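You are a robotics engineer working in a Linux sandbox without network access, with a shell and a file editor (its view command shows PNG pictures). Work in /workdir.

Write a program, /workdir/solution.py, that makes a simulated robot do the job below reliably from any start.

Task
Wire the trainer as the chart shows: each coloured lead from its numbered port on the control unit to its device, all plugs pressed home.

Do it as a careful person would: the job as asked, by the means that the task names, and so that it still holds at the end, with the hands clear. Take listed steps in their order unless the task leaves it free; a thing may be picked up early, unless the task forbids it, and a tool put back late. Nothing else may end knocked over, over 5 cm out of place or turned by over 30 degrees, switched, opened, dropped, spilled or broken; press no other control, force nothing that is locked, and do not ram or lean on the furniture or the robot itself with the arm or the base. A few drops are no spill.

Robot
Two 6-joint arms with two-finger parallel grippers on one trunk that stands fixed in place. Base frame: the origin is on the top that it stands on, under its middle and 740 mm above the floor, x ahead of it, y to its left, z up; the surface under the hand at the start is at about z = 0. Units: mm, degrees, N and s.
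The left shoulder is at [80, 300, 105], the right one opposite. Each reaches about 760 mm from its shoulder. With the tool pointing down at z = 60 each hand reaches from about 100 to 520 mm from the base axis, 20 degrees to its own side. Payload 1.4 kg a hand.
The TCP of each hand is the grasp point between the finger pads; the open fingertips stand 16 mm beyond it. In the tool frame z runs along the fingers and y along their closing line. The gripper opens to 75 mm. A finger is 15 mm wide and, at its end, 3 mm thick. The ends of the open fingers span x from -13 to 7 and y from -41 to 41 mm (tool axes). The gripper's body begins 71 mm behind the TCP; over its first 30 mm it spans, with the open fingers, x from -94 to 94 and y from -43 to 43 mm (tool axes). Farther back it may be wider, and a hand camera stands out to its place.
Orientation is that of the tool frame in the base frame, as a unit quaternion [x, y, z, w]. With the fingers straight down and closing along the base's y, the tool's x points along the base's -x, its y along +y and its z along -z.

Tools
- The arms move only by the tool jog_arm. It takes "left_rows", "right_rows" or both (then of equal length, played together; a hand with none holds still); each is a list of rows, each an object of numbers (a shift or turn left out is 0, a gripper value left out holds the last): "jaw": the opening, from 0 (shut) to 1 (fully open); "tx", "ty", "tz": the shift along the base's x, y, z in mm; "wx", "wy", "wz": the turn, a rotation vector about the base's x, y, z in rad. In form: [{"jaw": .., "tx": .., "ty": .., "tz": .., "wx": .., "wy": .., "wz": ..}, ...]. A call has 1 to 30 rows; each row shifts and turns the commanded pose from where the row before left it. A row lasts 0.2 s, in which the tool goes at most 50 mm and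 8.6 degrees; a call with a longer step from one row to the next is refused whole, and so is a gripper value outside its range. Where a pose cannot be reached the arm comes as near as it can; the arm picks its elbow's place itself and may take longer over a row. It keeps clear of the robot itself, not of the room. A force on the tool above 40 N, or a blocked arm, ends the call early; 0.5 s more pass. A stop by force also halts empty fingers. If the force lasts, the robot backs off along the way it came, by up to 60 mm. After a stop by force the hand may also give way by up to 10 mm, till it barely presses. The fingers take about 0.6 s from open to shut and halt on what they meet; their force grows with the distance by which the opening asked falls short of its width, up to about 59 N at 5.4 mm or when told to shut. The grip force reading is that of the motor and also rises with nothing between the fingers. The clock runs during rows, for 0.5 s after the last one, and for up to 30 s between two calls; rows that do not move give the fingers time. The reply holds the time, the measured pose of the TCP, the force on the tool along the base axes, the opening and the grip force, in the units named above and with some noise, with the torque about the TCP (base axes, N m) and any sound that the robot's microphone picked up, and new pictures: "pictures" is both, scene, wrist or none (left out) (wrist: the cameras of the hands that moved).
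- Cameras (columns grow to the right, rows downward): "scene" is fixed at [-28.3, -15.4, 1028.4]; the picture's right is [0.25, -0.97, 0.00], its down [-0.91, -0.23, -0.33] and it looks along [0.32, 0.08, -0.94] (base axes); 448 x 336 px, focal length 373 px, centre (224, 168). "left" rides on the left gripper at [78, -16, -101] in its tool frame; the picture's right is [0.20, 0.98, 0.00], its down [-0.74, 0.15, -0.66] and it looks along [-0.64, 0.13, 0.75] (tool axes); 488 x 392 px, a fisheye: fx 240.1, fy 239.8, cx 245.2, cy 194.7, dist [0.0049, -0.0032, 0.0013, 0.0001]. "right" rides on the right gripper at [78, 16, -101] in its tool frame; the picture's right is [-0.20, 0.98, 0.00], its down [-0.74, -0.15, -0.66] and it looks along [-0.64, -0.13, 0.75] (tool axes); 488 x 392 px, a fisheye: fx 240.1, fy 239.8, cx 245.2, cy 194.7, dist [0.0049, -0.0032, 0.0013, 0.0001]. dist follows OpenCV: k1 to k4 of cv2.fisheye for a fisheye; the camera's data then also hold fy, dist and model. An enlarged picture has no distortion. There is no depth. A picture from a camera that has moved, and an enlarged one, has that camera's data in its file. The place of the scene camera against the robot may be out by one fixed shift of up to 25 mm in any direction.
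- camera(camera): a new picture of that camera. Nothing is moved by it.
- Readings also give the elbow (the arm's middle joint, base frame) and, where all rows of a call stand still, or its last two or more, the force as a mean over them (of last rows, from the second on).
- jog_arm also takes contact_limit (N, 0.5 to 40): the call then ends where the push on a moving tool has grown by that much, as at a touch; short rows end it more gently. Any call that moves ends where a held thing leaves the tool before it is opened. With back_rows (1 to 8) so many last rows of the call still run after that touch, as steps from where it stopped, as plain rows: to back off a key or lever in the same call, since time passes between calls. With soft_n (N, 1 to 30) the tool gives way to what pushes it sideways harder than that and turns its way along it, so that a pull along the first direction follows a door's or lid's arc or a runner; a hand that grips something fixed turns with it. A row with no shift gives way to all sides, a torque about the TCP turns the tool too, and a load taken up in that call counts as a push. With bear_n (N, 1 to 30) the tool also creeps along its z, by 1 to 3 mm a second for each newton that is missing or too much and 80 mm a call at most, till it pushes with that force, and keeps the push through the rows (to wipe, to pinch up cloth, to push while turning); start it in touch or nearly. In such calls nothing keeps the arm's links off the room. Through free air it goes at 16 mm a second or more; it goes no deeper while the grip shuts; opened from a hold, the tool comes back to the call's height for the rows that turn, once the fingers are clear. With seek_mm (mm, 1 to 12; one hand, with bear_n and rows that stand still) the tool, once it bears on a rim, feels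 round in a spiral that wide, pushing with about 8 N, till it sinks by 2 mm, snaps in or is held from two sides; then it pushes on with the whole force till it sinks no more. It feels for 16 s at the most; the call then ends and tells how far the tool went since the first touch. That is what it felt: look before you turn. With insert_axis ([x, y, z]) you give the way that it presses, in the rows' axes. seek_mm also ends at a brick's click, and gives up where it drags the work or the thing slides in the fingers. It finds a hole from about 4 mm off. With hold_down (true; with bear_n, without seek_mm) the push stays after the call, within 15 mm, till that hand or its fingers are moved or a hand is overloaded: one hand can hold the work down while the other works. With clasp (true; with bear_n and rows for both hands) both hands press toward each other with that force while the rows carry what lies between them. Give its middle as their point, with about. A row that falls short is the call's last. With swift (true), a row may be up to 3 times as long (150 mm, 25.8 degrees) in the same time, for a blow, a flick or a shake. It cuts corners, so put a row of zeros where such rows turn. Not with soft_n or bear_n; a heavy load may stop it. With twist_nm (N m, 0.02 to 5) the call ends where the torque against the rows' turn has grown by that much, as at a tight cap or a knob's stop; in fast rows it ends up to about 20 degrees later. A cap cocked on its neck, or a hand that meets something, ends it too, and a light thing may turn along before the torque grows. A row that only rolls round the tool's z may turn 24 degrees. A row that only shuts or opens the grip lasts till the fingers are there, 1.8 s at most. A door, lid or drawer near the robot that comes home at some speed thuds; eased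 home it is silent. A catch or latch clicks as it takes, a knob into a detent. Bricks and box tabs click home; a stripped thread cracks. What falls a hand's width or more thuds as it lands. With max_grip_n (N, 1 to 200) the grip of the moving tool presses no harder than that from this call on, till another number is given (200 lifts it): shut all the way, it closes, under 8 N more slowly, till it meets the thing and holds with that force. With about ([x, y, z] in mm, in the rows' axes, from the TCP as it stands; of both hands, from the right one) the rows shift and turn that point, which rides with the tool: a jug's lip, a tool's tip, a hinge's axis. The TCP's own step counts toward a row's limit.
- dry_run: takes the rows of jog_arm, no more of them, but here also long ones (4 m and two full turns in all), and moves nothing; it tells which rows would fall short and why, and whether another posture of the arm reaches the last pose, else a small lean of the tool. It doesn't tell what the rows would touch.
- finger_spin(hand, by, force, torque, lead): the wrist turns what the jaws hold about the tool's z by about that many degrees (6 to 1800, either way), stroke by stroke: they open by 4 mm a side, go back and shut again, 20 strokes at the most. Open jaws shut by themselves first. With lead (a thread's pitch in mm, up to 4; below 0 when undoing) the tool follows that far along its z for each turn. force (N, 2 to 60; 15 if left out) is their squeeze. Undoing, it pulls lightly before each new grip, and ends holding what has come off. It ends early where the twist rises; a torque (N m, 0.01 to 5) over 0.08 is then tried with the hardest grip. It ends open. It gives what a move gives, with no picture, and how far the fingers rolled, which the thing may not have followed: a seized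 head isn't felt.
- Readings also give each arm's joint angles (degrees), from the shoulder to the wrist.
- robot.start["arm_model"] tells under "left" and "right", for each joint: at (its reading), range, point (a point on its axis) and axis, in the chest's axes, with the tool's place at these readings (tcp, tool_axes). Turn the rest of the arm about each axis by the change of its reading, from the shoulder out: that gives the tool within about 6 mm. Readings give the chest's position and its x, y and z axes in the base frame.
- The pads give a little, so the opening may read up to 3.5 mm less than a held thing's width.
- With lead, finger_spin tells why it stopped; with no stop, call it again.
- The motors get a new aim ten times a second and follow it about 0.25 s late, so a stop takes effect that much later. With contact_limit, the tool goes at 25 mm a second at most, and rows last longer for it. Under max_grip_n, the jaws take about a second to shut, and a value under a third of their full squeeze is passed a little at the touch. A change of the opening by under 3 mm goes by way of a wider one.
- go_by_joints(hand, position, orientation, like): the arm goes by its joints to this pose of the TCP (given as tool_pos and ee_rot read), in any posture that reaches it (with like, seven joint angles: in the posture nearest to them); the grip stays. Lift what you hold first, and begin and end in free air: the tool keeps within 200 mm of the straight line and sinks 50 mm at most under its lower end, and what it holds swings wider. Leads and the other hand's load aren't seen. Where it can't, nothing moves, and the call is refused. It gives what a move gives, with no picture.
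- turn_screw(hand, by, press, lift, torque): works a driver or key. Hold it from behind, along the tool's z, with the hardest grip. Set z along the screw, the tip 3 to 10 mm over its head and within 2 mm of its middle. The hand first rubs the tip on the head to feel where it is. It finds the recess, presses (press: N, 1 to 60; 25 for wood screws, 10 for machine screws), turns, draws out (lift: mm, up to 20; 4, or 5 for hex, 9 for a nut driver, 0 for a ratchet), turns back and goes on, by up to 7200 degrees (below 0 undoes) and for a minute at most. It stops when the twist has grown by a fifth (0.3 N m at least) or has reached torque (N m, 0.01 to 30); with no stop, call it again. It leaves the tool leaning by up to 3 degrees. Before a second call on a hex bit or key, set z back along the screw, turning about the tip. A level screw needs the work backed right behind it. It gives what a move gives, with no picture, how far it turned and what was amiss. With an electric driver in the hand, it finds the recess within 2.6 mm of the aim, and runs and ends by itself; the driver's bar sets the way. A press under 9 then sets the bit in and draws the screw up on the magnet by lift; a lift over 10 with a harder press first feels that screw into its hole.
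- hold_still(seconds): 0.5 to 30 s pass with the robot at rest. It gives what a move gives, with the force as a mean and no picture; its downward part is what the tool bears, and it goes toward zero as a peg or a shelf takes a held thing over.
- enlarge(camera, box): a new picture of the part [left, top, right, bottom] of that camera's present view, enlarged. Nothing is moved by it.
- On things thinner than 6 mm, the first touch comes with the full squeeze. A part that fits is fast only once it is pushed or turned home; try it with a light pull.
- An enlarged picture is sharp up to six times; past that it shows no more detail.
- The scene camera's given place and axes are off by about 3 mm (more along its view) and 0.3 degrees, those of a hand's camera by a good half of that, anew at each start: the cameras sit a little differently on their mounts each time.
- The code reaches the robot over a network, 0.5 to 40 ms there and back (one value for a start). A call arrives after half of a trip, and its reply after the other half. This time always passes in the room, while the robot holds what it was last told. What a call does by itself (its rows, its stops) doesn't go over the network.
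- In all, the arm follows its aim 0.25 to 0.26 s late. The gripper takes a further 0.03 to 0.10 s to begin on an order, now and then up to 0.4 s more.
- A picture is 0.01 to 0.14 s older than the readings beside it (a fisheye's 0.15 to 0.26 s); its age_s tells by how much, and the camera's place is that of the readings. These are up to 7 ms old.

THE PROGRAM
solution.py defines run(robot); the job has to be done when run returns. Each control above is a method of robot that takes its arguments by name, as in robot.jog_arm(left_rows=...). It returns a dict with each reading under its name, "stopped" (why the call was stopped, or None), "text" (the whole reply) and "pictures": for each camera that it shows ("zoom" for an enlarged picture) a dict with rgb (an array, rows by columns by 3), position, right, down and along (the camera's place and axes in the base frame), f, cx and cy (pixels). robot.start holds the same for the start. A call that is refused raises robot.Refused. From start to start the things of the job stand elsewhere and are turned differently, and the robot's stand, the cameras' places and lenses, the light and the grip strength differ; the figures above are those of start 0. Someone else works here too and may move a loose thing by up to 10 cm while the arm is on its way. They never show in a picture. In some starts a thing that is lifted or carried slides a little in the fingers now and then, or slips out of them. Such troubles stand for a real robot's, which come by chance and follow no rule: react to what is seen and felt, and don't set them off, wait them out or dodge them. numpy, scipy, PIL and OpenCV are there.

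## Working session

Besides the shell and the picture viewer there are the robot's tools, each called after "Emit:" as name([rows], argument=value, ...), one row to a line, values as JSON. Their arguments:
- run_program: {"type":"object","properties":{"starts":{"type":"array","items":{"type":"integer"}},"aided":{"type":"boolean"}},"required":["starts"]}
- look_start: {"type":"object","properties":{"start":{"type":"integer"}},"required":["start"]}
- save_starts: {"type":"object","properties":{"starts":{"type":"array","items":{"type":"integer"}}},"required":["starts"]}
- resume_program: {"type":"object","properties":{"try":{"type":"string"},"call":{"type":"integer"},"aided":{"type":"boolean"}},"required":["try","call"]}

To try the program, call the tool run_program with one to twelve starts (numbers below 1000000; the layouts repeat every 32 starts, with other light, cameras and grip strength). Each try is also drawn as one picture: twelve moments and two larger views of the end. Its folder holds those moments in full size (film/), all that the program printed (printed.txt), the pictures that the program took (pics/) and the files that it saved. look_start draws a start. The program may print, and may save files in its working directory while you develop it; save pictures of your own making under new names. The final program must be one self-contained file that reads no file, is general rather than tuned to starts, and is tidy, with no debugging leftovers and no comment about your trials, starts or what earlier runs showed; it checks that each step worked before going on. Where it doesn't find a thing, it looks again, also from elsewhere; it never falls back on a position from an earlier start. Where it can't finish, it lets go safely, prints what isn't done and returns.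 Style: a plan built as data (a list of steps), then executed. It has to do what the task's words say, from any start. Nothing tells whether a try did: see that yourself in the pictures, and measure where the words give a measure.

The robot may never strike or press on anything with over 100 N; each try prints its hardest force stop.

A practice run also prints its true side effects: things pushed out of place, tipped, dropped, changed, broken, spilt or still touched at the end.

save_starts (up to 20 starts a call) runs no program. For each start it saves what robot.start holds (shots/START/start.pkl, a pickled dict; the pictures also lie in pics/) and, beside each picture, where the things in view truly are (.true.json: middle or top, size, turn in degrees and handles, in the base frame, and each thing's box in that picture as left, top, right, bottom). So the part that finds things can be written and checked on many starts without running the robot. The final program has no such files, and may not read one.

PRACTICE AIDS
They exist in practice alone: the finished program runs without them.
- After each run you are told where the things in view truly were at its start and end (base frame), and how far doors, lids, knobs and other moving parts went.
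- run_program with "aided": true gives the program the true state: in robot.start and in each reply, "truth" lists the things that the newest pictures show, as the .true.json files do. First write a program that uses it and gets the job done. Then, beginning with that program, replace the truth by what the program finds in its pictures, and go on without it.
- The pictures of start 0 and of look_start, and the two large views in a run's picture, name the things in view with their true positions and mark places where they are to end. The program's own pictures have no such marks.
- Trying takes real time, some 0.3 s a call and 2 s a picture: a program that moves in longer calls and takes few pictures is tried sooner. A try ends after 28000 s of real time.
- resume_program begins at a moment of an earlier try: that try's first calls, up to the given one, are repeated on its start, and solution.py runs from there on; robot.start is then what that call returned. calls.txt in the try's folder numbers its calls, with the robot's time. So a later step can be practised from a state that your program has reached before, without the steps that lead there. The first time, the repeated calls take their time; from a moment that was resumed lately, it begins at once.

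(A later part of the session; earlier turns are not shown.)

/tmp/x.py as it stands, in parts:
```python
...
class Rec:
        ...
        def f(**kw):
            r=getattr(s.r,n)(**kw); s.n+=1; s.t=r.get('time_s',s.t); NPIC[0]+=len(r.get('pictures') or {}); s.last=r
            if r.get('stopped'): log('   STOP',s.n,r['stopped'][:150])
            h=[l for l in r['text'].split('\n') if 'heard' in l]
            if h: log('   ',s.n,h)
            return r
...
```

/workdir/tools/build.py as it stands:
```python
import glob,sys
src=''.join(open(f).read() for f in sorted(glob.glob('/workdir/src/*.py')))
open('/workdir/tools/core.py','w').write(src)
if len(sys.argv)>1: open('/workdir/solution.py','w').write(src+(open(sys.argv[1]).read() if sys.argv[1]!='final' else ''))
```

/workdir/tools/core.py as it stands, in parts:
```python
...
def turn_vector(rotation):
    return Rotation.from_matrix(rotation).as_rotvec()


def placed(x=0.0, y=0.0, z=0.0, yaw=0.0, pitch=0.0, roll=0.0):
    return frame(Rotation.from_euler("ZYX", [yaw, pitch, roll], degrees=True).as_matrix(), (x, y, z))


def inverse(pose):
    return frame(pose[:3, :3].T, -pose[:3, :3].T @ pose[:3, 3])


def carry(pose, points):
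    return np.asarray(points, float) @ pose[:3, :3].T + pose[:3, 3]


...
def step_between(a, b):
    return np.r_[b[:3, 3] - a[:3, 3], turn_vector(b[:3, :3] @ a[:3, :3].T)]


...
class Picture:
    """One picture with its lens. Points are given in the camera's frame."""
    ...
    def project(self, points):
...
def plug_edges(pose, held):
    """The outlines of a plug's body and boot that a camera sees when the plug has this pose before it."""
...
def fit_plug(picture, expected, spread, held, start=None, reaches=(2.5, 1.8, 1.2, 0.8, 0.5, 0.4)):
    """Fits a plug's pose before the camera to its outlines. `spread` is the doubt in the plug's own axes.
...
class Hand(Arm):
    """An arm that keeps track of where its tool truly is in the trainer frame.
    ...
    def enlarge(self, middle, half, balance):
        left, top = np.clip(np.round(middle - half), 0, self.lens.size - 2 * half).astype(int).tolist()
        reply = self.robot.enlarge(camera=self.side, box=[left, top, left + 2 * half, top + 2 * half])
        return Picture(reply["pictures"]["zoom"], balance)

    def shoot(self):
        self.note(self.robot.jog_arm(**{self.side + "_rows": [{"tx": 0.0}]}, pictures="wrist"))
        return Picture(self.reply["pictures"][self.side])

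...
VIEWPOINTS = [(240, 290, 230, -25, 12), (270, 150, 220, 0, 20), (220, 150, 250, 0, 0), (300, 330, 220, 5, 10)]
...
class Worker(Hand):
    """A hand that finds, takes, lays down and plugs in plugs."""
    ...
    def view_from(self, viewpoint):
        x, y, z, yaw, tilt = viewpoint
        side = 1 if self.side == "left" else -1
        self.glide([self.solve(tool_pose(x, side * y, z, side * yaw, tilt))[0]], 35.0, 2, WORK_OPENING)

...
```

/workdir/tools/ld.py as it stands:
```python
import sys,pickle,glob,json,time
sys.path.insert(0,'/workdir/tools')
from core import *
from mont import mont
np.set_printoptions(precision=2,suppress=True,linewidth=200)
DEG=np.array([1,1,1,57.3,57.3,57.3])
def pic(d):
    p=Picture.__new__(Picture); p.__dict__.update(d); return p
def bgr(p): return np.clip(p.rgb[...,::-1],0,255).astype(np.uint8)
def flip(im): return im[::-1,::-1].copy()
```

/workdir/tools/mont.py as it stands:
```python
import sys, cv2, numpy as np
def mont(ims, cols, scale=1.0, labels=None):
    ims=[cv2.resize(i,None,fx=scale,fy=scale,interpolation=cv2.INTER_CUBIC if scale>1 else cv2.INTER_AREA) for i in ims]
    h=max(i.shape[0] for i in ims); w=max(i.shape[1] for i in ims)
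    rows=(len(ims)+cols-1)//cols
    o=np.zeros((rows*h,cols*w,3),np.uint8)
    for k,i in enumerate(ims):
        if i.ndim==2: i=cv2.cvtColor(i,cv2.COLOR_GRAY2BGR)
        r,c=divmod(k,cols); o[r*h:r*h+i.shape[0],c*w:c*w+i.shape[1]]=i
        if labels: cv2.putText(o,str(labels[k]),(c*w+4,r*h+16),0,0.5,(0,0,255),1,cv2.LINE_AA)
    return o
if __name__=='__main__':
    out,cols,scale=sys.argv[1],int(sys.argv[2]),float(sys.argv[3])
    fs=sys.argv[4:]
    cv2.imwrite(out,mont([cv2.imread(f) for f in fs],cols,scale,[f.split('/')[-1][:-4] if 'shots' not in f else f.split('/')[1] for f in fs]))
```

Emit:
run_program(starts=[0,2])

```text
start 0: the program ran to its end; ended at 147 s after 175 calls; force stops 0; side effects: none; picture: runs/026_start0/film.png
truly, at the start (base frame, mm): red patch lead middle [268.0, 76.0, 5.0]; red plug middle [379.0, 145.0, 8.0], turned -76.0 degrees; red plug middle [385.0, 65.0, 8.0], turned -76.0 degrees; yellow patch lead middle [293.0, -268.0, 3.0]; yellow plug middle [386.0, -184.0, 8.0], turned -67.0 degrees; yellow plug middle [417.0, -258.0, 8.0], turned -66.0 degrees; blue patch lead middle [253.0, 217.0, 3.0]; blue plug middle [365.0, 271.0, 8.0], turned -83.0 degrees; blue plug middle [376.0, 192.0, 8.0], turned -83.0 degrees; green patch lead middle [265.0, -31.0, 4.0]; green plug middle [384.0, -62.0, 8.0], turned -123.0 degrees; green plug middle [343.0, -131.0, 8.0], turned -126.0 degrees; yellow block middle [405.0, -465.0, 13.0], turned -69.0 degrees; red block middle [305.0, -475.0, 13.0], turned -99.0 degrees; upper arm link middle [392.0, -627.0, 162.0], turned to 0.0 degrees (shut 0.0, open 90.0); arm turret middle [392.0, -627.0, 61.0], turned to -0.0 degrees (shut -30.0, open 90.0)
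truly, at the end (base frame, mm): red patch lead middle [295.0, -47.0, 11.0]; red plug middle [353.0, 106.0, 8.0], turned -37.0 degrees; red plug middle [430.0, -130.0, 34.0], turned -91.0 degrees; yellow patch lead middle [201.0, -58.0, 5.0]; yellow plug middle [297.0, 43.0, 12.0], turned -79.0 degrees; yellow plug middle [319.0, -174.0, 8.0], turned -122.0 degrees; blue patch lead middle [229.0, 77.0, 4.0]; blue plug middle [329.0, 202.0, 8.0], turned -56.0 degrees; blue plug middle [344.0, -14.0, 8.0], turned -96.0 degrees; green patch lead middle [253.0, -52.0, 6.0]; green plug middle [361.0, -89.0, 8.0], turned 83.0 degrees; green plug middle [316.0, -141.0, 8.0], turned 24.0 degrees; red block middle [305.0, -475.0, 13.0], turned -99.0 degrees; yellow block middle [405.0, -465.0, 13.0], turned -69.0 degrees; forearm link middle [393.0, -628.0, 267.0], turned to -0.0 degrees (shut 0.0, open 90.0); upper arm link middle [392.0, -627.0, 162.0], turned to 0.0 degrees (shut 0.0, open 90.0)
truly, parts that move: upper arm link turns from 0 (shut) to 90 (open) degrees: 0 at the start, 0 to 0 on the way, 0 at the end; arm turret turns from -30 (shut) to 90 (open) degrees: -0 at the start, -0 to -0 on the way, -0 at the end; forearm link turns from 0 (shut) to 90 (open) degrees: -0 at the start, -0 to -0 on the way, -0 at the end

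start 2: the program ran to its end; ended at 140 s after 169 calls; force stops 0; side effects: none; picture: runs/026_start2/film.png
truly, at the start (base frame, mm): red patch lead middle [275.0, 126.0, 3.0]; red plug middle [397.0, 152.0, 8.0], turned -97.0 degrees; red plug middle [388.0, 73.0, 8.0], turned -97.0 degrees; yellow patch lead middle [299.0, -137.0, 3.0]; yellow plug middle [422.0, -118.0, 8.0], turned -100.0 degrees; yellow plug middle [408.0, -197.0, 8.0], turned -100.0 degrees; blue patch lead middle [335.0, 273.0, 3.0]; blue plug middle [450.0, 319.0, 8.0], turned -87.0 degrees; blue plug middle [455.0, 239.0, 8.0], turned -87.0 degrees; green patch lead middle [320.0, -24.0, 3.0]; green plug middle [437.0, 19.0, 8.0], turned -88.0 degrees; green plug middle [440.0, -61.0, 8.0], turned -88.0 degrees; yellow block middle [455.0, -465.0, 13.0], turned -69.0 degrees; red block middle [355.0, -475.0, 13.0], turned -99.0 degrees; upper arm link middle [442.0, -627.0, 162.0], turned to 0.0 degrees (shut 0.0, open 90.0); arm turret middle [442.0, -627.0, 61.0], turned to -0.0 degrees (shut -30.0, open 90.0)
truly, at the end (base frame, mm): red patch lead middle [334.0, -70.0, 10.0]; red plug middle [375.0, 83.0, 8.0], turned -38.0 degrees; red plug middle [480.0, -130.0, 34.0], turned -90.0 degrees; yellow patch lead middle [278.0, -70.0, 6.0]; yellow plug middle [356.0, 41.0, 12.0], turned -66.0 degrees; yellow plug middle [404.0, -179.0, 8.0], turned -129.0 degrees; blue patch lead middle [326.0, 275.0, 3.0]; blue plug middle [450.0, 319.0, 8.0], turned -87.0 degrees; blue plug middle [436.0, 230.0, 8.0], turned -89.0 degrees; green patch lead middle [320.0, -24.0, 3.0]; green plug middle [437.0, 19.0, 8.0], turned -88.0 degrees; green plug middle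 [440.0, -61.0, 8.0], turned -88.0 degrees; red block middle [355.0, -475.0, 13.0], turned -99.0 degrees; yellow block middle [455.0, -465.0, 13.0], turned -69.0 degrees; forearm link middle [443.0, -628.0, 267.0], turned to -0.0 degrees (shut 0.0, open 90.0); upper arm link middle [442.0, -627.0, 162.0], turned to 0.0 degrees (shut 0.0, open 90.0)
truly, parts that move: upper arm link turns from 0 (shut) to 90 (open) degrees: 0 at the start, 0 to 0 on the way, 0 at the end; arm turret turns from -30 (shut) to 90 (open) degrees: -0 at the start, -0 to -0 on the way, -0 at the end; forearm link turns from 0 (shut) to 90 (open) degrees: -0 at the start, -0 to -0 on the way, -0 at the end
trouble blue (-100, -60) the plug cannot be made out in the fingers
```

```bash
cd /workdir; grep -h MOVE runs/026_start*/log.txt | cut -c1-330
```

```text
MOVE red 0 MOTOR call 27 sim 27.5 real 39 pics 23 {'red': ['(-58.0,19.2,7.5|15)', '(-65.4,99.3,7.5|14)'], 'yellow': ['(-57.7,-230.2,7.5|25)', '(-27.3,-304.3,7.5|24)'], 'green': ['(-101.6,-176.3,7.5|-36)', '(-60.1,-107.5,7.5|-33)'], 'blue': ['(-68.0,146.5,7.5|7)', '(-78.5,226.2,7.5|7)']}
MOVE blue 0 (-100, -60) call 87 sim 74.0 real 93 pics 63 {'red': ['(-90.6,60.3,7.5|53)'], 'yellow': ['(-57.7,-230.1,7.5|25)', '(-27.2,-304.5,7.5|24)'], 'green': ['(-82.8,-134.6,7.5|-8)', '(-128.6,-187.1,7.7|-67)'], 'blue': ['(-68.4,146.9,7.5|8)', '(-78.8,226.2,7.5|7)']}
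MOVE yellow -1 (-150, 0) call 131 sim 109.2 real 133 pics 91 {'red': ['(-90.5,60.2,7.5|54)'], 'yellow': ['(-57.7,-230.4,7.5|26)', '(-27.6,-304.1,7.5|25)'], 'green': ['(-82.8,-135.2,7.5|-8)', '(-128.5,-188.1,7.5|-67)'], 'blue': ['(-99.8,-59.9,7.5|-6)', '(-115.8,157.6,7.5|34)']}
MOVE None None None call 175 sim 143.8 real 175 pics 119 {'red': ['(-90.3,60.2,7.5|53)'], 'yellow': ['(-146.5,-4.3,9.2|13)', '(-125.6,-218.7,7.5|-32)'], 'green': ['(-82.4,-132.8,7.5|-7)', '(-128.3,-185.7,7.5|-65)'], 'blue': ['(-99.4,-60.3,7.5|-7)', '(-115.3,157.3,7.5|34)']}
MOVE red 0 MOTOR call 27 sim 27.8 real 39 pics 23 {'red': ['(-106.6,27.3,7.5|-7)', '(-96.5,106.6,7.5|-7)'], 'yellow': ['(-85.7,-243.7,7.5|-11)', '(-71.9,-164.1,7.5|-11)'], 'green': ['(-53.9,-107.0,7.5|1)', '(-55.8,-27.3,7.5|2)'], 'blue': ['(-38.6,194.0,7.5|3)', '(-43.6,274.3,7.5|3)']}
MOVE blue 0 (-100, -60) call 87 sim 75.5 real 96 pics 63 {'red': ['(-118.9,34.0,7.5|53)'], 'yellow': ['(-85.9,-243.6,7.5|-11)', '(-71.7,-164.3,7.5|-11)'], 'green': ['(-54.0,-106.9,7.5|1)', '(-56.4,-26.8,7.5|1)'], 'blue': ['(-38.9,194.1,7.5|3)', '(-44.2,274.3,7.8|3)']}
MOVE yellow -1 (-150, 0) call 120 sim 99.2 real 122 pics 85 {'red': ['(-119.2,34.3,7.5|54)'], 'yellow': ['(-71.9,-164.1,7.5|-11)', '(-86.1,-243.3,7.5|-11)'], 'green': ['(-54.2,-106.8,7.5|1)', '(-56.2,-26.9,7.5|1)'], 'blue': ['(-57.0,184.2,7.5|1)', '(-43.9,274.1,7.5|3)']}
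MOVE None None None call 169 sim 138.0 real 173 pics 117 {'red': ['(-118.4,37.2,7.5|52)'], 'yellow': ['(-134.8,-8.3,7.5|33)', '(-89.1,-223.9,7.5|-39)'], 'green': ['(-54.0,-107.1,7.5|1)', '(-56.4,-26.8,7.5|1)'], 'blue': ['(-57.4,184.5,7.5|1)', '(-43.9,274.1,7.5|3)']}
```

View /workdir/runs/026_start0/steps.png

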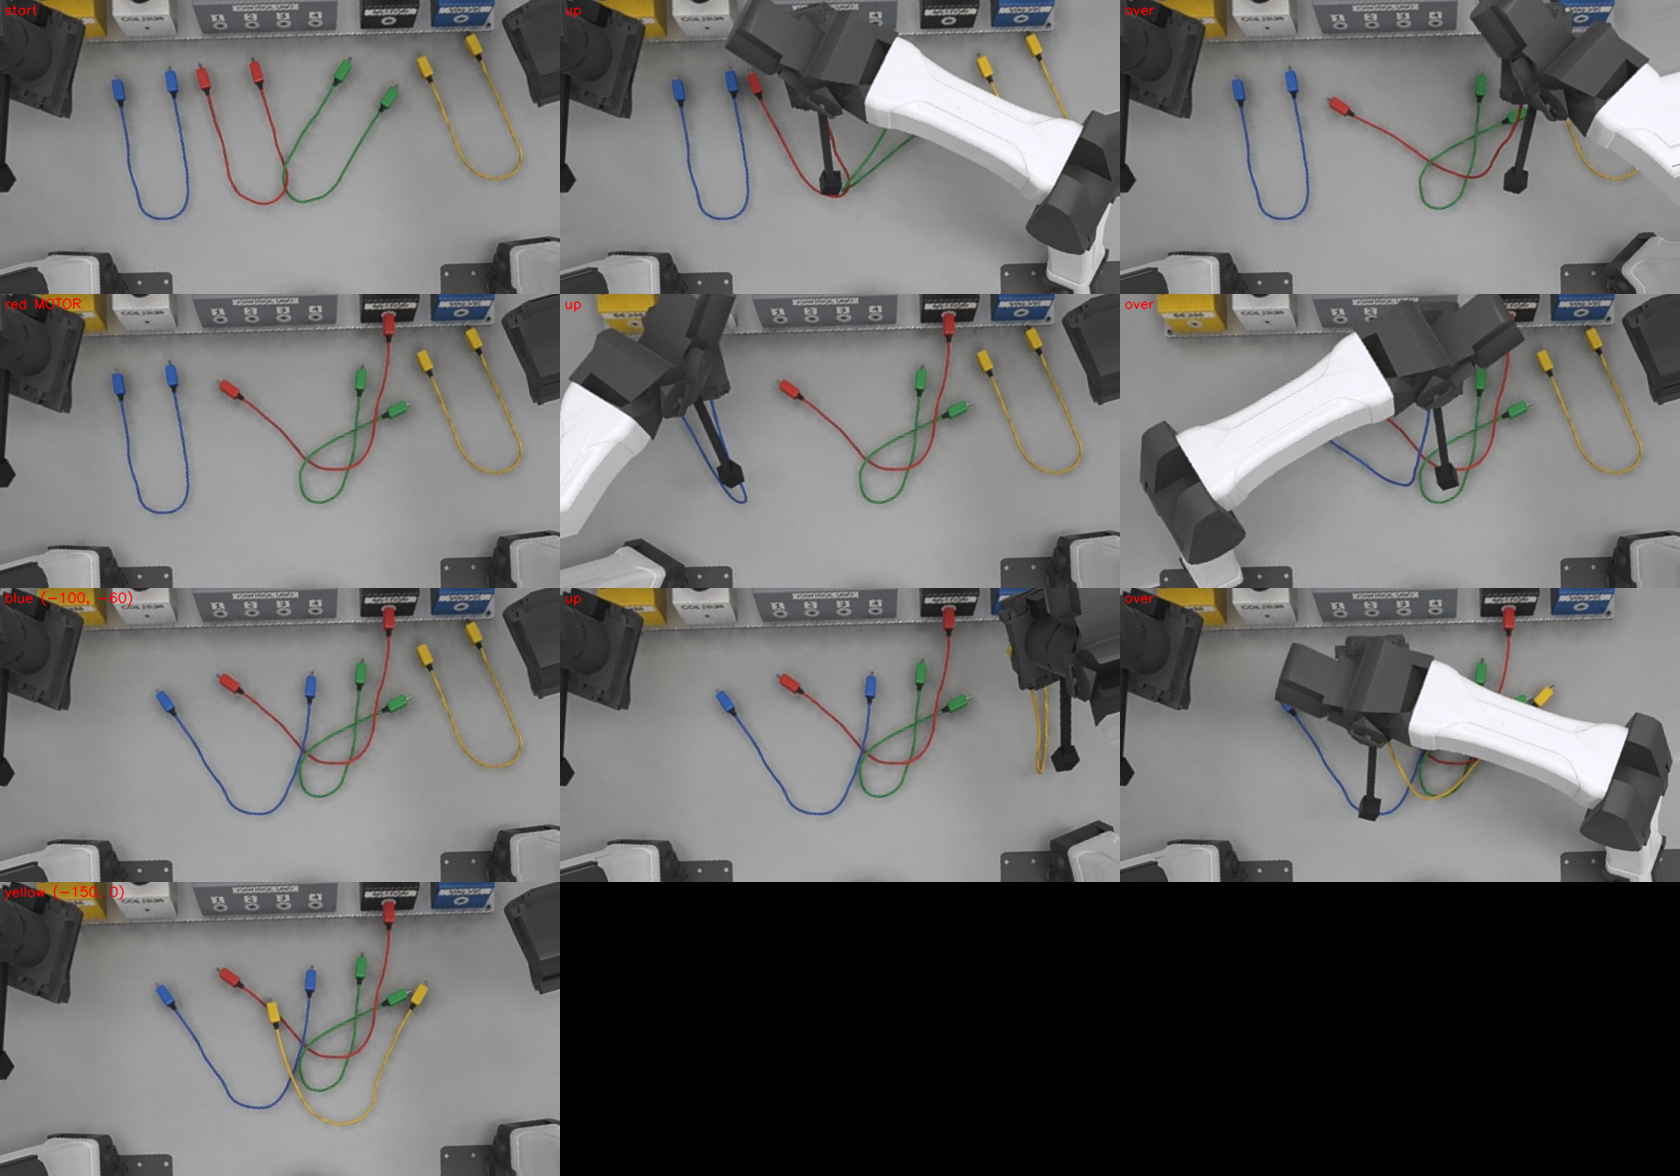

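```bash
cd /workdir; grep -v cand runs/026_start2/log.txt | sed -n '/MOVE blue/,/MOVE yellow/p' | cut -c1-200 | head -20; ls runs/026_start2/pics | tail -60 | tr '\n' ' '; sed -n 88,104p runs/026_start2/calls.txt | cut -c1-150
```

```text
MOVE blue 0 (-100, -60) call 87 sim 75.5 real 96 pics 63 {'red': ['(-118.9,34.0,7.5|53)'], 'yellow': ['(-85.9,-243.6,7.5|-11)', '(-71.7,-164.3,7.5|-11)'], 'green': ['(-54.0,-106.9,7.5|1)', '(-56.4,-26
    out 92 l blue (-38.9,194.1,7.5|3) -> (-40.4,194.1,7.7|3) 0.95 (253, np.float64(0.89))
    jaws 94 0 14.0 (-56.0,194.7,17.2|-177) [-0.2  0.3  1.1]
TROUBLE    self.see_held()
    ~~~~~~~~~~~~~^^
  File "solution.py", line 813, in g
    r=f(self,*a,**k); after(self,r,*a,**k); return r
  File "solution.py", line 685, in see_held
    raise Trouble("the plug cannot be made out in the fingers")
<run_path>.Trouble: the plug cannot be made out in the fingers

    jaws 102 28.0 28.0 (-80.6,193.8,49.4|-177) [ 0.1 -0.1  0.2]
    out 109 l red (-120.0,35.0,7.5|50) -> (-119.2,34.3,7.5|54) 0.94 (470, np.float64(0.86))
    out 110 l yellow (-71.0,-164.0,7.5|-180) -> (-71.9,-164.1,7.5|-11) 0.95 (470, np.float64(0.86))
    out 111 l yellow (-87.0,-241.0,7.5|-10) -> (-86.1,-243.3,7.5|-11) 0.95 (470, np.float64(0.86))
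    out 112 l green (-56.0,-106.0,7.5|0) -> (-54.2,-106.8,7.5|1) 0.97 (470, np.float64(0.86))
    out 113 l green (-58.0,-26.0,7.5|0) -> (-56.2,-26.9,7.5|1) 0.99 (470, np.float64(0.86))
    out 114 l blue (-59.0,184.0,7.5|0) -> (-57.0,184.2,7.5|1) 0.99 (470, np.float64(0.86))
    out 115 l blue (-45.0,274.0,7.5|0) -> (-43.9,274.1,7.5|3) 0.95 (470, np.float64(0.86))
MOVE yellow -1 (-150, 0) call 120 sim 99.2 real 122 pics 85 {'red': ['(-119.2,34.3,7.5|54)'], 'yellow': ['(-71.9,-164.1,7.5|-11)', '(-86.1,-243.3,7.5|-11)'], 'green': ['(-54.2,-106.8,7.5|1)', '(-56.2,
140_zoom.json 140_zoom.png 141_zoom.json 141_zoom.png 143_right.json 143_right.png 144_zoom.json 144_zoom.png 145_zoom.json 145_zoom.png 146_zoom.json 146_zoom.png 152_right.json 152_right.png 153_zoom.json 153_zoom.png 154_zoom.json 154_zoom.png 155_zoom.json 155_zoom.png 158_zoom.json 158_zoom.png 160_zoom.json 160_zoom.png 163_right.json 163_right.png 165_zoom.json 165_zoom.png 166_zoom.json 166_zoom.png 167_zoom.json 167_zoom.png 175_left.json 175_left.png 176_zoom.json 176_zoom.png 177_zoom.json 177_zoom.png 178_zoom.json 178_zoom.png 179_zoom.json 179_zoom.png 180_zoom.json 180_zoom.png 181_zoom.json 181_zoom.png 182_zoom.json 182_zoom.png 183_zoom.json 183_zoom.png 186_right.json 186_right.png 187_zoom.json 187_zoom.png 188_zoom.json 188_zoom.png 189_zoom.json 189_zoom.png 190_zoom.json 190_zoom.png 88 79.5 s jog_arm
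89 80.3 s jog_arm
90 80.4 s enlarge
91 80.4 s enlarge
92 80.5 s enlarge
93 82.5 s jog_arm
94 83.6 s jog_arm
95 84.3 s jog_arm
96 85.8 s jog_arm
97 86.6 s jog_arm
98 86.6 s enlarge
99 86.7 s enlarge
100 86.7 s enlarge
101 87.5 s jog_arm
102 88.7 s jog_arm
103 89.6 s jog_arm
104 91.4 s jog_arm
```

```bash
cd /workdir; ls runs/026_start2/pics | grep png | sed -n '60,78p' | tr '\n' ' '; python3 - <<'E'
import cv2,glob,sys
sys.path.insert(0,'tools')
from mont import mont
fs=sorted(glob.glob('runs/026_start2/pics/*.png'))[62:74]
cv2.imwrite('view/a.png',mont([cv2.imread(f)[::-1,::-1].copy() for f in fs],4,0.8,[f[-14:] for f in fs]))
E
```

```text
090_zoom.png 091_zoom.png 092_zoom.png 095_right.png 096_zoom.png 097_zoom.png 098_zoom.png 100_left.png 102_zoom.png 103_zoom.png 104_zoom.png 110_left.png 111_zoom.png 112_zoom.png 113_zoom.png 120_left.png 121_zoom.png 122_zoom.png 123_zoom.png 
```

View /workdir/view/a.png

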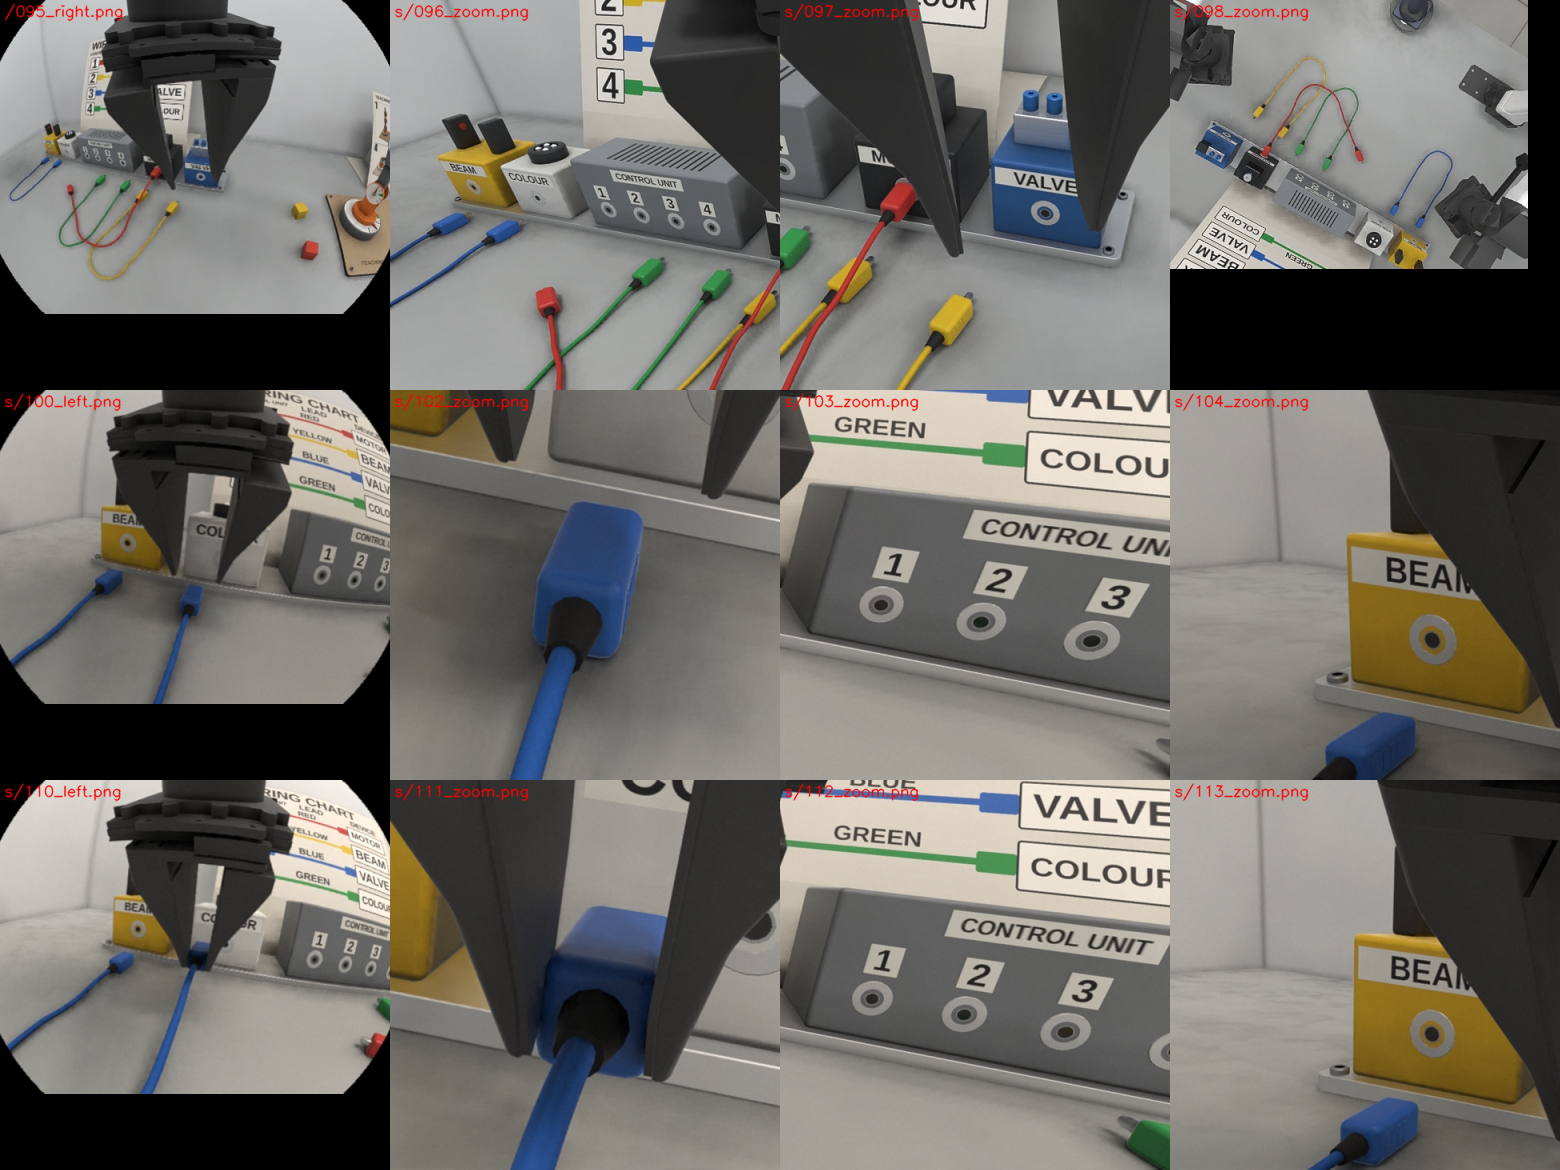

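```bash
cd /workdir; df -h . | tail -1; du -sh runs; cat runs/026_start2/pics/111_zoom.json; echo; cat runs/026_start2/pics/110_left.json; echo; cat > tools/t_h.py <<'E'
from ld import *
def load(f,balance=None):
    d=json.load(open(f+'.json')); d['rgb']=cv2.imread(f+'.png')[...,::-1]; return Picture(d,balance)
class R: start=pickle.load(open('/workdir/shots/2/start.pkl','rb'))
a=Hand(R,'left')
w=load('/workdir/runs/026_start2/pics/110_left'); p=load('/workdir/runs/026_start2/pics/111_zoom',w.balance)
print(step_between(w.reading,p.reading), p.centre,p.focal)
ims=[]
for x,z in [(-7.3,16.7),(-6,18),(-8,15),(-5,16)]:
    H=placed(x,0,z,0,-145); P,sh=fit_plug(p,inverse(a.mount)@H,[3,1.5,3,1.5,6,1.5],True)
    G=a.mount@P; print(G[:3,3],turn_vector(H[:3,:3].T@G[:3,:3])*57.3,sh)
    im=cv2.resize(bgr(p),None,fx=2,fy=2,interpolation=cv2.INTER_CUBIC)
    for Q,c in ((inverse(a.mount)@H,(0,0,255)),(P,(255,255,0))):
        for x in p.project(carry(Q,plug_edges(Q,True)[0])): cv2.circle(im,tuple((x*2*16-8).astype(int)),24,c,-1,cv2.LINE_AA,4)
    ims.append(flip(im)[250:850,250:800])
cv2.imwrite('/workdir/view/a.png',mont(ims[:3],3,1))
E
cd tools && python3 t_h.py
```

```text
/dev/vda        252G  2.7G   79G   4% /
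1.2G	runs
{"position": [288.5, 210.1, 87.9], "right": [-0.2007, 0.9753, -0.0919], "down": [0.2053, 0.1337, 0.9696], "along": [0.9579, 0.1757, -0.2271], "f": 1351.0, "cx": 250.8, "cy": 353.9, "age_s": 0.199}
{"position": [288.5, 210.1, 88.0], "right": [-0.2007, 0.9753, -0.0919], "down": [0.2053, 0.1337, 0.9696], "along": [0.9579, 0.1757, -0.2271], "f": 240.1, "cx": 245.2, "cy": 194.7, "fy": 239.8, "dist": [0.0049, -0.0032, 0.0013, 0.0001], "model": "fisheye", "age_s": 0.205}
[ 0.   0.  -0.1  0.   0.   0. ] [250.8 353.9] [1351. 1351.]
[-5.57 -1.19 15.92] [0.31 1.46 0.73] 0.44285714285714284
[-6.53 -1.36 17.5 ] [-0.32  0.16  0.36] 0.4225352112676056
[-9.87 -0.99 14.33] [-0.21 -2.36  1.21] 0.23943661971830985
[-3.76 -2.02 13.49] [-0.54  2.22  0.74] 0.45714285714285713
```

View /workdir/view/a.png

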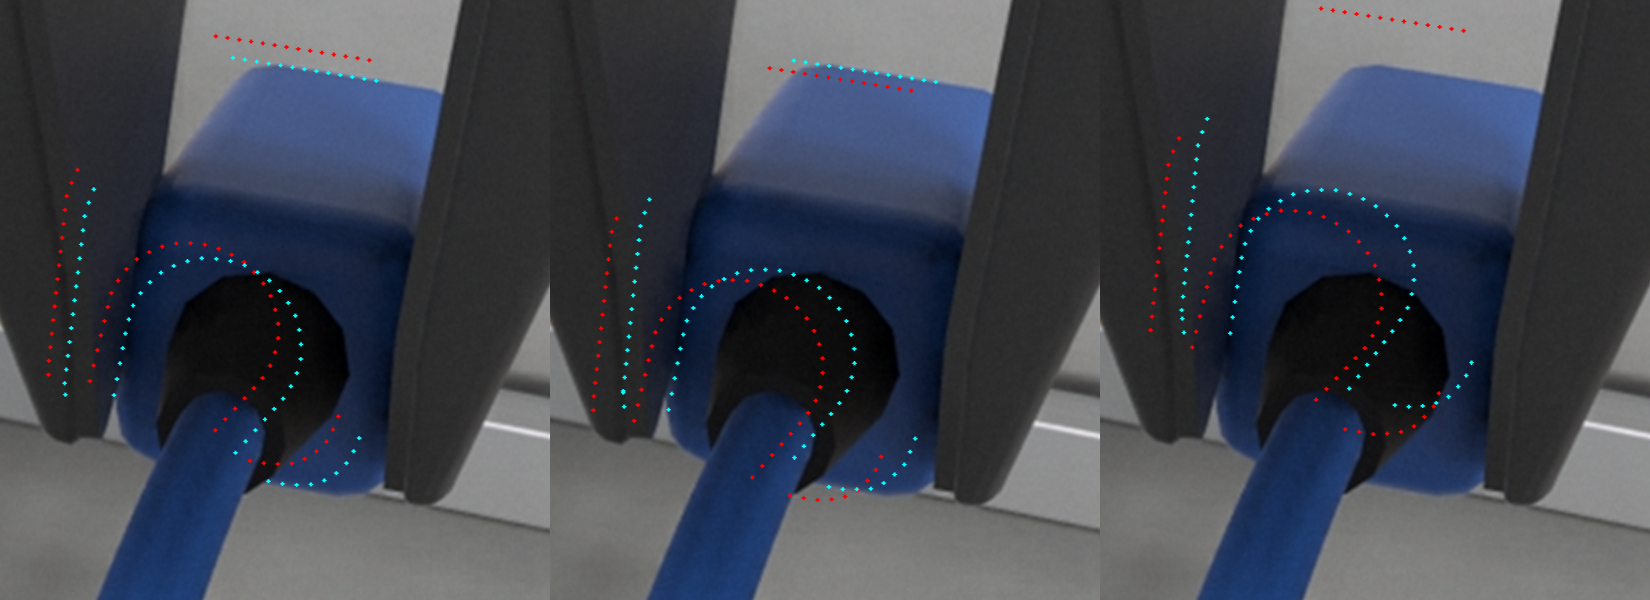

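```bash
cd /workdir
rm -rf runs/0{02,04,05,06,07,08,09,10,12,14,15,16,17,18,19,20,21,22,24}_*; cat > /tmp/x.py <<'E'
import pickle
def run(robot):
    out=[]
    for side in ('left','right'):
        h=Worker(robot,side)
        for v in (VIEWPOINTS[1],VIEWPOINTS[0],VIEWPOINTS[2]):
            h.view_from(v); w=h.shoot()
            z=h.enlarge(w.project(carry(inverse(h.mount),[0,0,12])),42,w.balance)
            d=vars(z); d['rgb']=d['rgb'].clip(0,255).astype(np.uint8); d.pop('grey')
            out.append((side,d,h.mount,h.opening))
    pickle.dump(out,open('f.pkl','wb'))
E
python3 tools/build.py /tmp/x.py
```

```text
(no output)
```

Emit:
run_program(starts=[0,2,5,8,9,14])

```text
start 0: the program ran to its end; ended at 17 s after 18 calls; force stops 0; side effects: none; picture: runs/027_start0/film.png
truly, at the start (base frame, mm): red patch lead middle [268.0, 76.0, 5.0]; red plug middle [379.0, 145.0, 8.0], turned -76.0 degrees; red plug middle [385.0, 65.0, 8.0], turned -76.0 degrees; yellow patch lead middle [293.0, -268.0, 3.0]; yellow plug middle [386.0, -184.0, 8.0], turned -67.0 degrees; yellow plug middle [417.0, -258.0, 8.0], turned -66.0 degrees; blue patch lead middle [253.0, 217.0, 3.0]; blue plug middle [365.0, 271.0, 8.0], turned -83.0 degrees; blue plug middle [376.0, 192.0, 8.0], turned -83.0 degrees; green patch lead middle [265.0, -31.0, 4.0]; green plug middle [384.0, -62.0, 8.0], turned -123.0 degrees; green plug middle [343.0, -131.0, 8.0], turned -126.0 degrees; yellow block middle [405.0, -465.0, 13.0], turned -69.0 degrees; red block middle [305.0, -475.0, 13.0], turned -99.0 degrees; upper arm link middle [392.0, -627.0, 162.0], turned to 0.0 degrees (shut 0.0, open 90.0); arm turret middle [392.0, -627.0, 61.0], turned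 to -0.0 degrees (shut -30.0, open 90.0)
truly, at the end (base frame, mm): red patch lead middle [268.0, 76.0, 5.0]; red plug middle [379.0, 145.0, 8.0], turned -76.0 degrees; red plug middle [385.0, 65.0, 8.0], turned -76.0 degrees; yellow patch lead middle [293.0, -268.0, 3.0]; yellow plug middle [386.0, -184.0, 8.0], turned -67.0 degrees; yellow plug middle [417.0, -258.0, 8.0], turned -66.0 degrees; blue patch lead middle [253.0, 217.0, 3.0]; blue plug middle [365.0, 271.0, 8.0], turned -83.0 degrees; blue plug middle [376.0, 192.0, 8.0], turned -83.0 degrees; green patch lead middle [265.0, -31.0, 4.0]; green plug middle [384.0, -62.0, 8.0], turned -123.0 degrees; green plug middle [343.0, -131.0, 8.0], turned -126.0 degrees; wiring chart middle [635.0, 16.0, 188.0], turned -91.0 degrees
truly, parts that move: upper arm link turns from 0 (shut) to 90 (open) degrees: 0 at the start, 0 to 0 on the way, 0 at the end; arm turret turns from -30 (shut) to 90 (open) degrees: -0 at the start, -0 to -0 on the way, -0 at the end; forearm link turns from 0 (shut) to 90 (open) degrees: -0 at the start, -0 to -0 on the way, -0 at the end

start 2: the program ran to its end; ended at 18 s after 18 calls; force stops 0; side effects: none; picture: runs/027_start2/film.png
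truly, at the start (base frame, mm): red patch lead middle [275.0, 126.0, 3.0]; red plug middle [397.0, 152.0, 8.0], turned -97.0 degrees; red plug middle [388.0, 73.0, 8.0], turned -97.0 degrees; yellow patch lead middle [299.0, -137.0, 3.0]; yellow plug middle [422.0, -118.0, 8.0], turned -100.0 degrees; yellow plug middle [408.0, -197.0, 8.0], turned -100.0 degrees; blue patch lead middle [335.0, 273.0, 3.0]; blue plug middle [450.0, 319.0, 8.0], turned -87.0 degrees; blue plug middle [455.0, 239.0, 8.0], turned -87.0 degrees; green patch lead middle [320.0, -24.0, 3.0]; green plug middle [437.0, 19.0, 8.0], turned -88.0 degrees; green plug middle [440.0, -61.0, 8.0], turned -88.0 degrees; yellow block middle [455.0, -465.0, 13.0], turned -69.0 degrees; red block middle [355.0, -475.0, 13.0], turned -99.0 degrees; upper arm link middle [442.0, -627.0, 162.0], turned to 0.0 degrees (shut 0.0, open 90.0); arm turret middle [442.0, -627.0, 61.0], turned to -0.0 degrees (shut -30.0, open 90.0)
truly, at the end (base frame, mm): red patch lead middle [275.0, 126.0, 3.0]; red plug middle [397.0, 152.0, 8.0], turned -97.0 degrees; red plug middle [388.0, 73.0, 8.0], turned -97.0 degrees; yellow patch lead middle [299.0, -137.0, 3.0]; yellow plug middle [422.0, -118.0, 8.0], turned -100.0 degrees; yellow plug middle [408.0, -197.0, 8.0], turned -100.0 degrees; blue patch lead middle [335.0, 273.0, 3.0]; blue plug middle [450.0, 319.0, 8.0], turned -87.0 degrees; blue plug middle [455.0, 239.0, 8.0], turned -87.0 degrees; green patch lead middle [320.0, -24.0, 3.0]; green plug middle [437.0, 19.0, 8.0], turned -88.0 degrees; green plug middle [440.0, -61.0, 8.0], turned -88.0 degrees; wiring chart middle [682.0, 45.0, 188.0], turned -90.0 degrees
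truly, parts that move: upper arm link turns from 0 (shut) to 90 (open) degrees: 0 at the start, 0 to 0 on the way, 0 at the end; arm turret turns from -30 (shut) to 90 (open) degrees: -0 at the start, -0 to -0 on the way, -0 at the end; forearm link turns from 0 (shut) to 90 (open) degrees: -0 at the start, -0 to -0 on the way, -0 at the end

start 5: the program ran to its end; ended at 18 s after 18 calls; force stops 0; side effects: none; picture: runs/027_start5/film.png
truly, at the start (base frame, mm): red patch lead middle [268.0, 11.0, 3.0]; red plug middle [392.0, 27.0, 8.0], turned -100.0 degrees; red plug middle [376.0, -51.0, 8.0], turned -103.0 degrees; yellow patch lead middle [274.0, -290.0, 4.0]; yellow plug middle [388.0, -334.0, 8.0], turned -127.0 degrees; yellow plug middle [338.0, -397.0, 8.0], turned -131.0 degrees; blue patch lead middle [225.0, 94.0, 4.0]; blue plug middle [347.0, 153.0, 8.0], turned -73.0 degrees; blue plug middle [336.0, 68.0, 8.0], turned -76.0 degrees; green patch lead middle [306.0, -223.0, 4.0]; green plug middle [404.0, -149.0, 8.0], turned -71.0 degrees; green plug middle [433.0, -224.0, 8.0], turned -73.0 degrees; wiring chart middle [680.0, -82.0, 188.0], turned -88.0 degrees; yellow block middle [455.0, -615.0, 13.0], turned -69.0 degrees; red block middle [355.0, -625.0, 13.0], turned -99.0 degrees
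truly, at the end (base frame, mm): red patch lead middle [268.0, 11.0, 3.0]; red plug middle [392.0, 27.0, 8.0], turned -100.0 degrees; red plug middle [376.0, -51.0, 8.0], turned -103.0 degrees; yellow patch lead middle [274.0, -290.0, 4.0]; yellow plug middle [388.0, -334.0, 8.0], turned -127.0 degrees; yellow plug middle [338.0, -397.0, 8.0], turned -131.0 degrees; blue patch lead middle [225.0, 94.0, 4.0]; blue plug middle [347.0, 153.0, 8.0], turned -73.0 degrees; blue plug middle [336.0, 68.0, 8.0], turned -76.0 degrees; green patch lead middle [306.0, -223.0, 4.0]; green plug middle [404.0, -149.0, 8.0], turned -71.0 degrees; green plug middle [433.0, -224.0, 8.0], turned -73.0 degrees; wiring chart middle [680.0, -82.0, 188.0], turned -88.0 degrees

start 8: the program ran to its end; ended at 16 s after 18 calls; force stops 0; side effects: none; picture: runs/027_start8/film.png
truly, at the start (base frame, mm): red patch lead middle [277.0, -70.0, 3.0]; red plug middle [397.0, -37.0, 8.0], turned -93.0 degrees; red plug middle [392.0, -117.0, 8.0], turned -93.0 degrees; yellow patch lead middle [270.0, -391.0, 3.0]; yellow plug middle [386.0, -345.0, 8.0], turned -87.0 degrees; yellow plug middle [390.0, -425.0, 8.0], turned -87.0 degrees; blue patch lead middle [279.0, 75.0, 3.0]; blue plug middle [372.0, 158.0, 8.0], turned -67.0 degrees; blue plug middle [403.0, 84.0, 8.0], turned -67.0 degrees; green patch lead middle [278.0, -213.0, 3.0]; green plug middle [400.0, -190.0, 8.0], turned -98.0 degrees; green plug middle [389.0, -270.0, 8.0], turned -98.0 degrees; wiring chart middle [630.0, -141.0, 188.0], turned -88.0 degrees; yellow block middle [405.0, -615.0, 13.0], turned -69.0 degrees; red block middle [305.0, -625.0, 13.0], turned -99.0 degrees
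truly, at the end (base frame, mm): red patch lead middle [277.0, -70.0, 3.0]; red plug middle [397.0, -37.0, 8.0], turned -93.0 degrees; red plug middle [392.0, -117.0, 8.0], turned -93.0 degrees; yellow patch lead middle [270.0, -391.0, 3.0]; yellow plug middle [386.0, -345.0, 8.0], turned -87.0 degrees; yellow plug middle [390.0, -425.0, 8.0], turned -87.0 degrees; blue patch lead middle [279.0, 75.0, 3.0]; blue plug middle [372.0, 158.0, 8.0], turned -67.0 degrees; blue plug middle [403.0, 84.0, 8.0], turned -67.0 degrees; green patch lead middle [278.0, -213.0, 3.0]; green plug middle [400.0, -190.0, 8.0], turned -98.0 degrees; green plug middle [389.0, -270.0, 8.0], turned -98.0 degrees; wiring chart middle [630.0, -141.0, 188.0], turned -88.0 degrees

start 9: the program ran to its end; ended at 18 s after 18 calls; force stops 0; side effects: none; picture: runs/027_start9/film.png
truly, at the start (base frame, mm): red patch lead middle [249.0, 110.0, 3.0]; red plug middle [361.0, 165.0, 8.0], turned -82.0 degrees; red plug middle [372.0, 85.0, 8.0], turned -82.0 degrees; yellow patch lead middle [152.0, 4.0, 3.0]; yellow plug middle [276.0, -1.0, 8.0], turned -111.0 degrees; yellow plug middle [247.0, -75.0, 8.0], turned -111.0 degrees; blue patch lead middle [209.0, 376.0, 3.0]; blue plug middle [333.0, 363.0, 8.0], turned -115.0 degrees; blue plug middle [300.0, 290.0, 8.0], turned -115.0 degrees; green patch lead middle [270.0, -44.0, 9.0]; green plug middle [383.0, -1.0, 8.0], turned -87.0 degrees; green plug middle [388.0, -80.0, 8.0], turned -86.0 degrees; yellow block middle [405.0, -415.0, 13.0], turned -69.0 degrees; red block middle [305.0, -425.0, 13.0], turned -99.0 degrees; wiring chart middle [628.0, 129.0, 188.0], turned -91.0 degrees; upper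 arm link middle [392.0, -577.0, 162.0], turned to 0.0 degrees (shut 0.0, open 90.0)
truly, at the end (base frame, mm): red patch lead middle [249.0, 110.0, 3.0]; red plug middle [361.0, 165.0, 8.0], turned -82.0 degrees; red plug middle [372.0, 85.0, 8.0], turned -82.0 degrees; yellow patch lead middle [152.0, 4.0, 3.0]; yellow plug middle [276.0, -1.0, 8.0], turned -111.0 degrees; yellow plug middle [247.0, -75.0, 8.0], turned -111.0 degrees; blue patch lead middle [209.0, 376.0, 3.0]; blue plug middle [333.0, 363.0, 8.0], turned -115.0 degrees; blue plug middle [300.0, 290.0, 8.0], turned -115.0 degrees; green patch lead middle [270.0, -44.0, 9.0]; green plug middle [383.0, -1.0, 8.0], turned -87.0 degrees; green plug middle [388.0, -80.0, 8.0], turned -86.0 degrees; wiring chart middle [628.0, 129.0, 188.0], turned -91.0 degrees; red block middle [305.0, -425.0, 13.0], turned -99.0 degrees; yellow block middle [405.0, -415.0, 13.0], turned -69.0 degrees
truly, parts that move: upper arm link turns from 0 (shut) to 90 (open) degrees: 0 at the start, 0 to 0 on the way, 0 at the end; arm turret turns from -30 (shut) to 90 (open) degrees: -0 at the start, -0 to -0 on the way, -0 at the end; forearm link turns from 0 (shut) to 90 (open) degrees: -0 at the start, -0 to -0 on the way, -0 at the end

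start 14: the program ran to its end; ended at 18 s after 18 calls; force stops 0; side effects: none; picture: runs/027_start14/film.png
truly, at the start (base frame, mm): red patch lead middle [213.0, -26.0, 3.0]; red plug middle [285.0, 76.0, 8.0], turned -54.0 degrees; red plug middle [332.0, 11.0, 8.0], turned -54.0 degrees; yellow patch lead middle [279.0, -258.0, 3.0]; yellow plug middle [398.0, -221.0, 8.0], turned -92.0 degrees; yellow plug middle [396.0, -301.0, 8.0], turned -92.0 degrees; blue patch lead middle [235.0, 233.0, 3.0]; blue plug middle [359.0, 229.0, 8.0], turned -111.0 degrees; blue plug middle [331.0, 154.0, 8.0], turned -111.0 degrees; green patch lead middle [264.0, -129.0, 3.0]; green plug middle [385.0, -100.0, 8.0], turned -95.0 degrees; green plug middle [378.0, -179.0, 8.0], turned -95.0 degrees; yellow block middle [405.0, -515.0, 13.0], turned -69.0 degrees; red block middle [305.0, -525.0, 13.0], turned -99.0 degrees; wiring chart middle [632.0, -5.0, 188.0], turned -90.0 degrees; upper arm link middle [392.0, -677.0, 162.0], turned to 0.0 degrees (shut 0.0, open 90.0)
truly, at the end (base frame, mm): red patch lead middle [213.0, -26.0, 3.0]; red plug middle [285.0, 76.0, 8.0], turned -54.0 degrees; red plug middle [332.0, 11.0, 8.0], turned -54.0 degrees; yellow patch lead middle [279.0, -258.0, 3.0]; yellow plug middle [398.0, -221.0, 8.0], turned -92.0 degrees; yellow plug middle [396.0, -301.0, 8.0], turned -92.0 degrees; blue patch lead middle [235.0, 233.0, 3.0]; blue plug middle [359.0, 229.0, 8.0], turned -111.0 degrees; blue plug middle [331.0, 154.0, 8.0], turned -111.0 degrees; green patch lead middle [264.0, -129.0, 3.0]; green plug middle [385.0, -100.0, 8.0], turned -95.0 degrees; green plug middle [378.0, -179.0,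 8.0], turned -95.0 degrees; wiring chart middle [632.0, -5.0, 188.0], turned -90.0 degrees
truly, parts that move: upper arm link turns from 0 (shut) to 90 (open) degrees: 0 at the start, 0 to 0 on the way, 0 at the end; forearm link turns from 0 (shut) to 90 (open) degrees: -0 at the start, -0 to -0 on the way, -0 at the end
```

```bash
cd /workdir/tools; cat > t_f.py <<'E'
from ld import *
ims=[]
for s in (0,2,5):
    for side,d,m,op in pickle.load(open(f'/workdir/runs/027_start{s}/f.pkl','rb')):
        p=pic(d); im=bgr(p).copy()
        for x in p.project(carry(inverse(m),[[x,k*(op/2+t),z] for k in (-1,1) for t in (0,3) for x in (5,-9) for z in (16,)])): cv2.circle(im,tuple((x*16-8).astype(int)),32,(0,0,255),-1,cv2.LINE_AA,4)
        ims.append(flip(im))
cv2.imwrite('/workdir/view/a.png',mont(ims[:12],4,0.85))
E
python3 t_f.py
```

```text
(no output)
```

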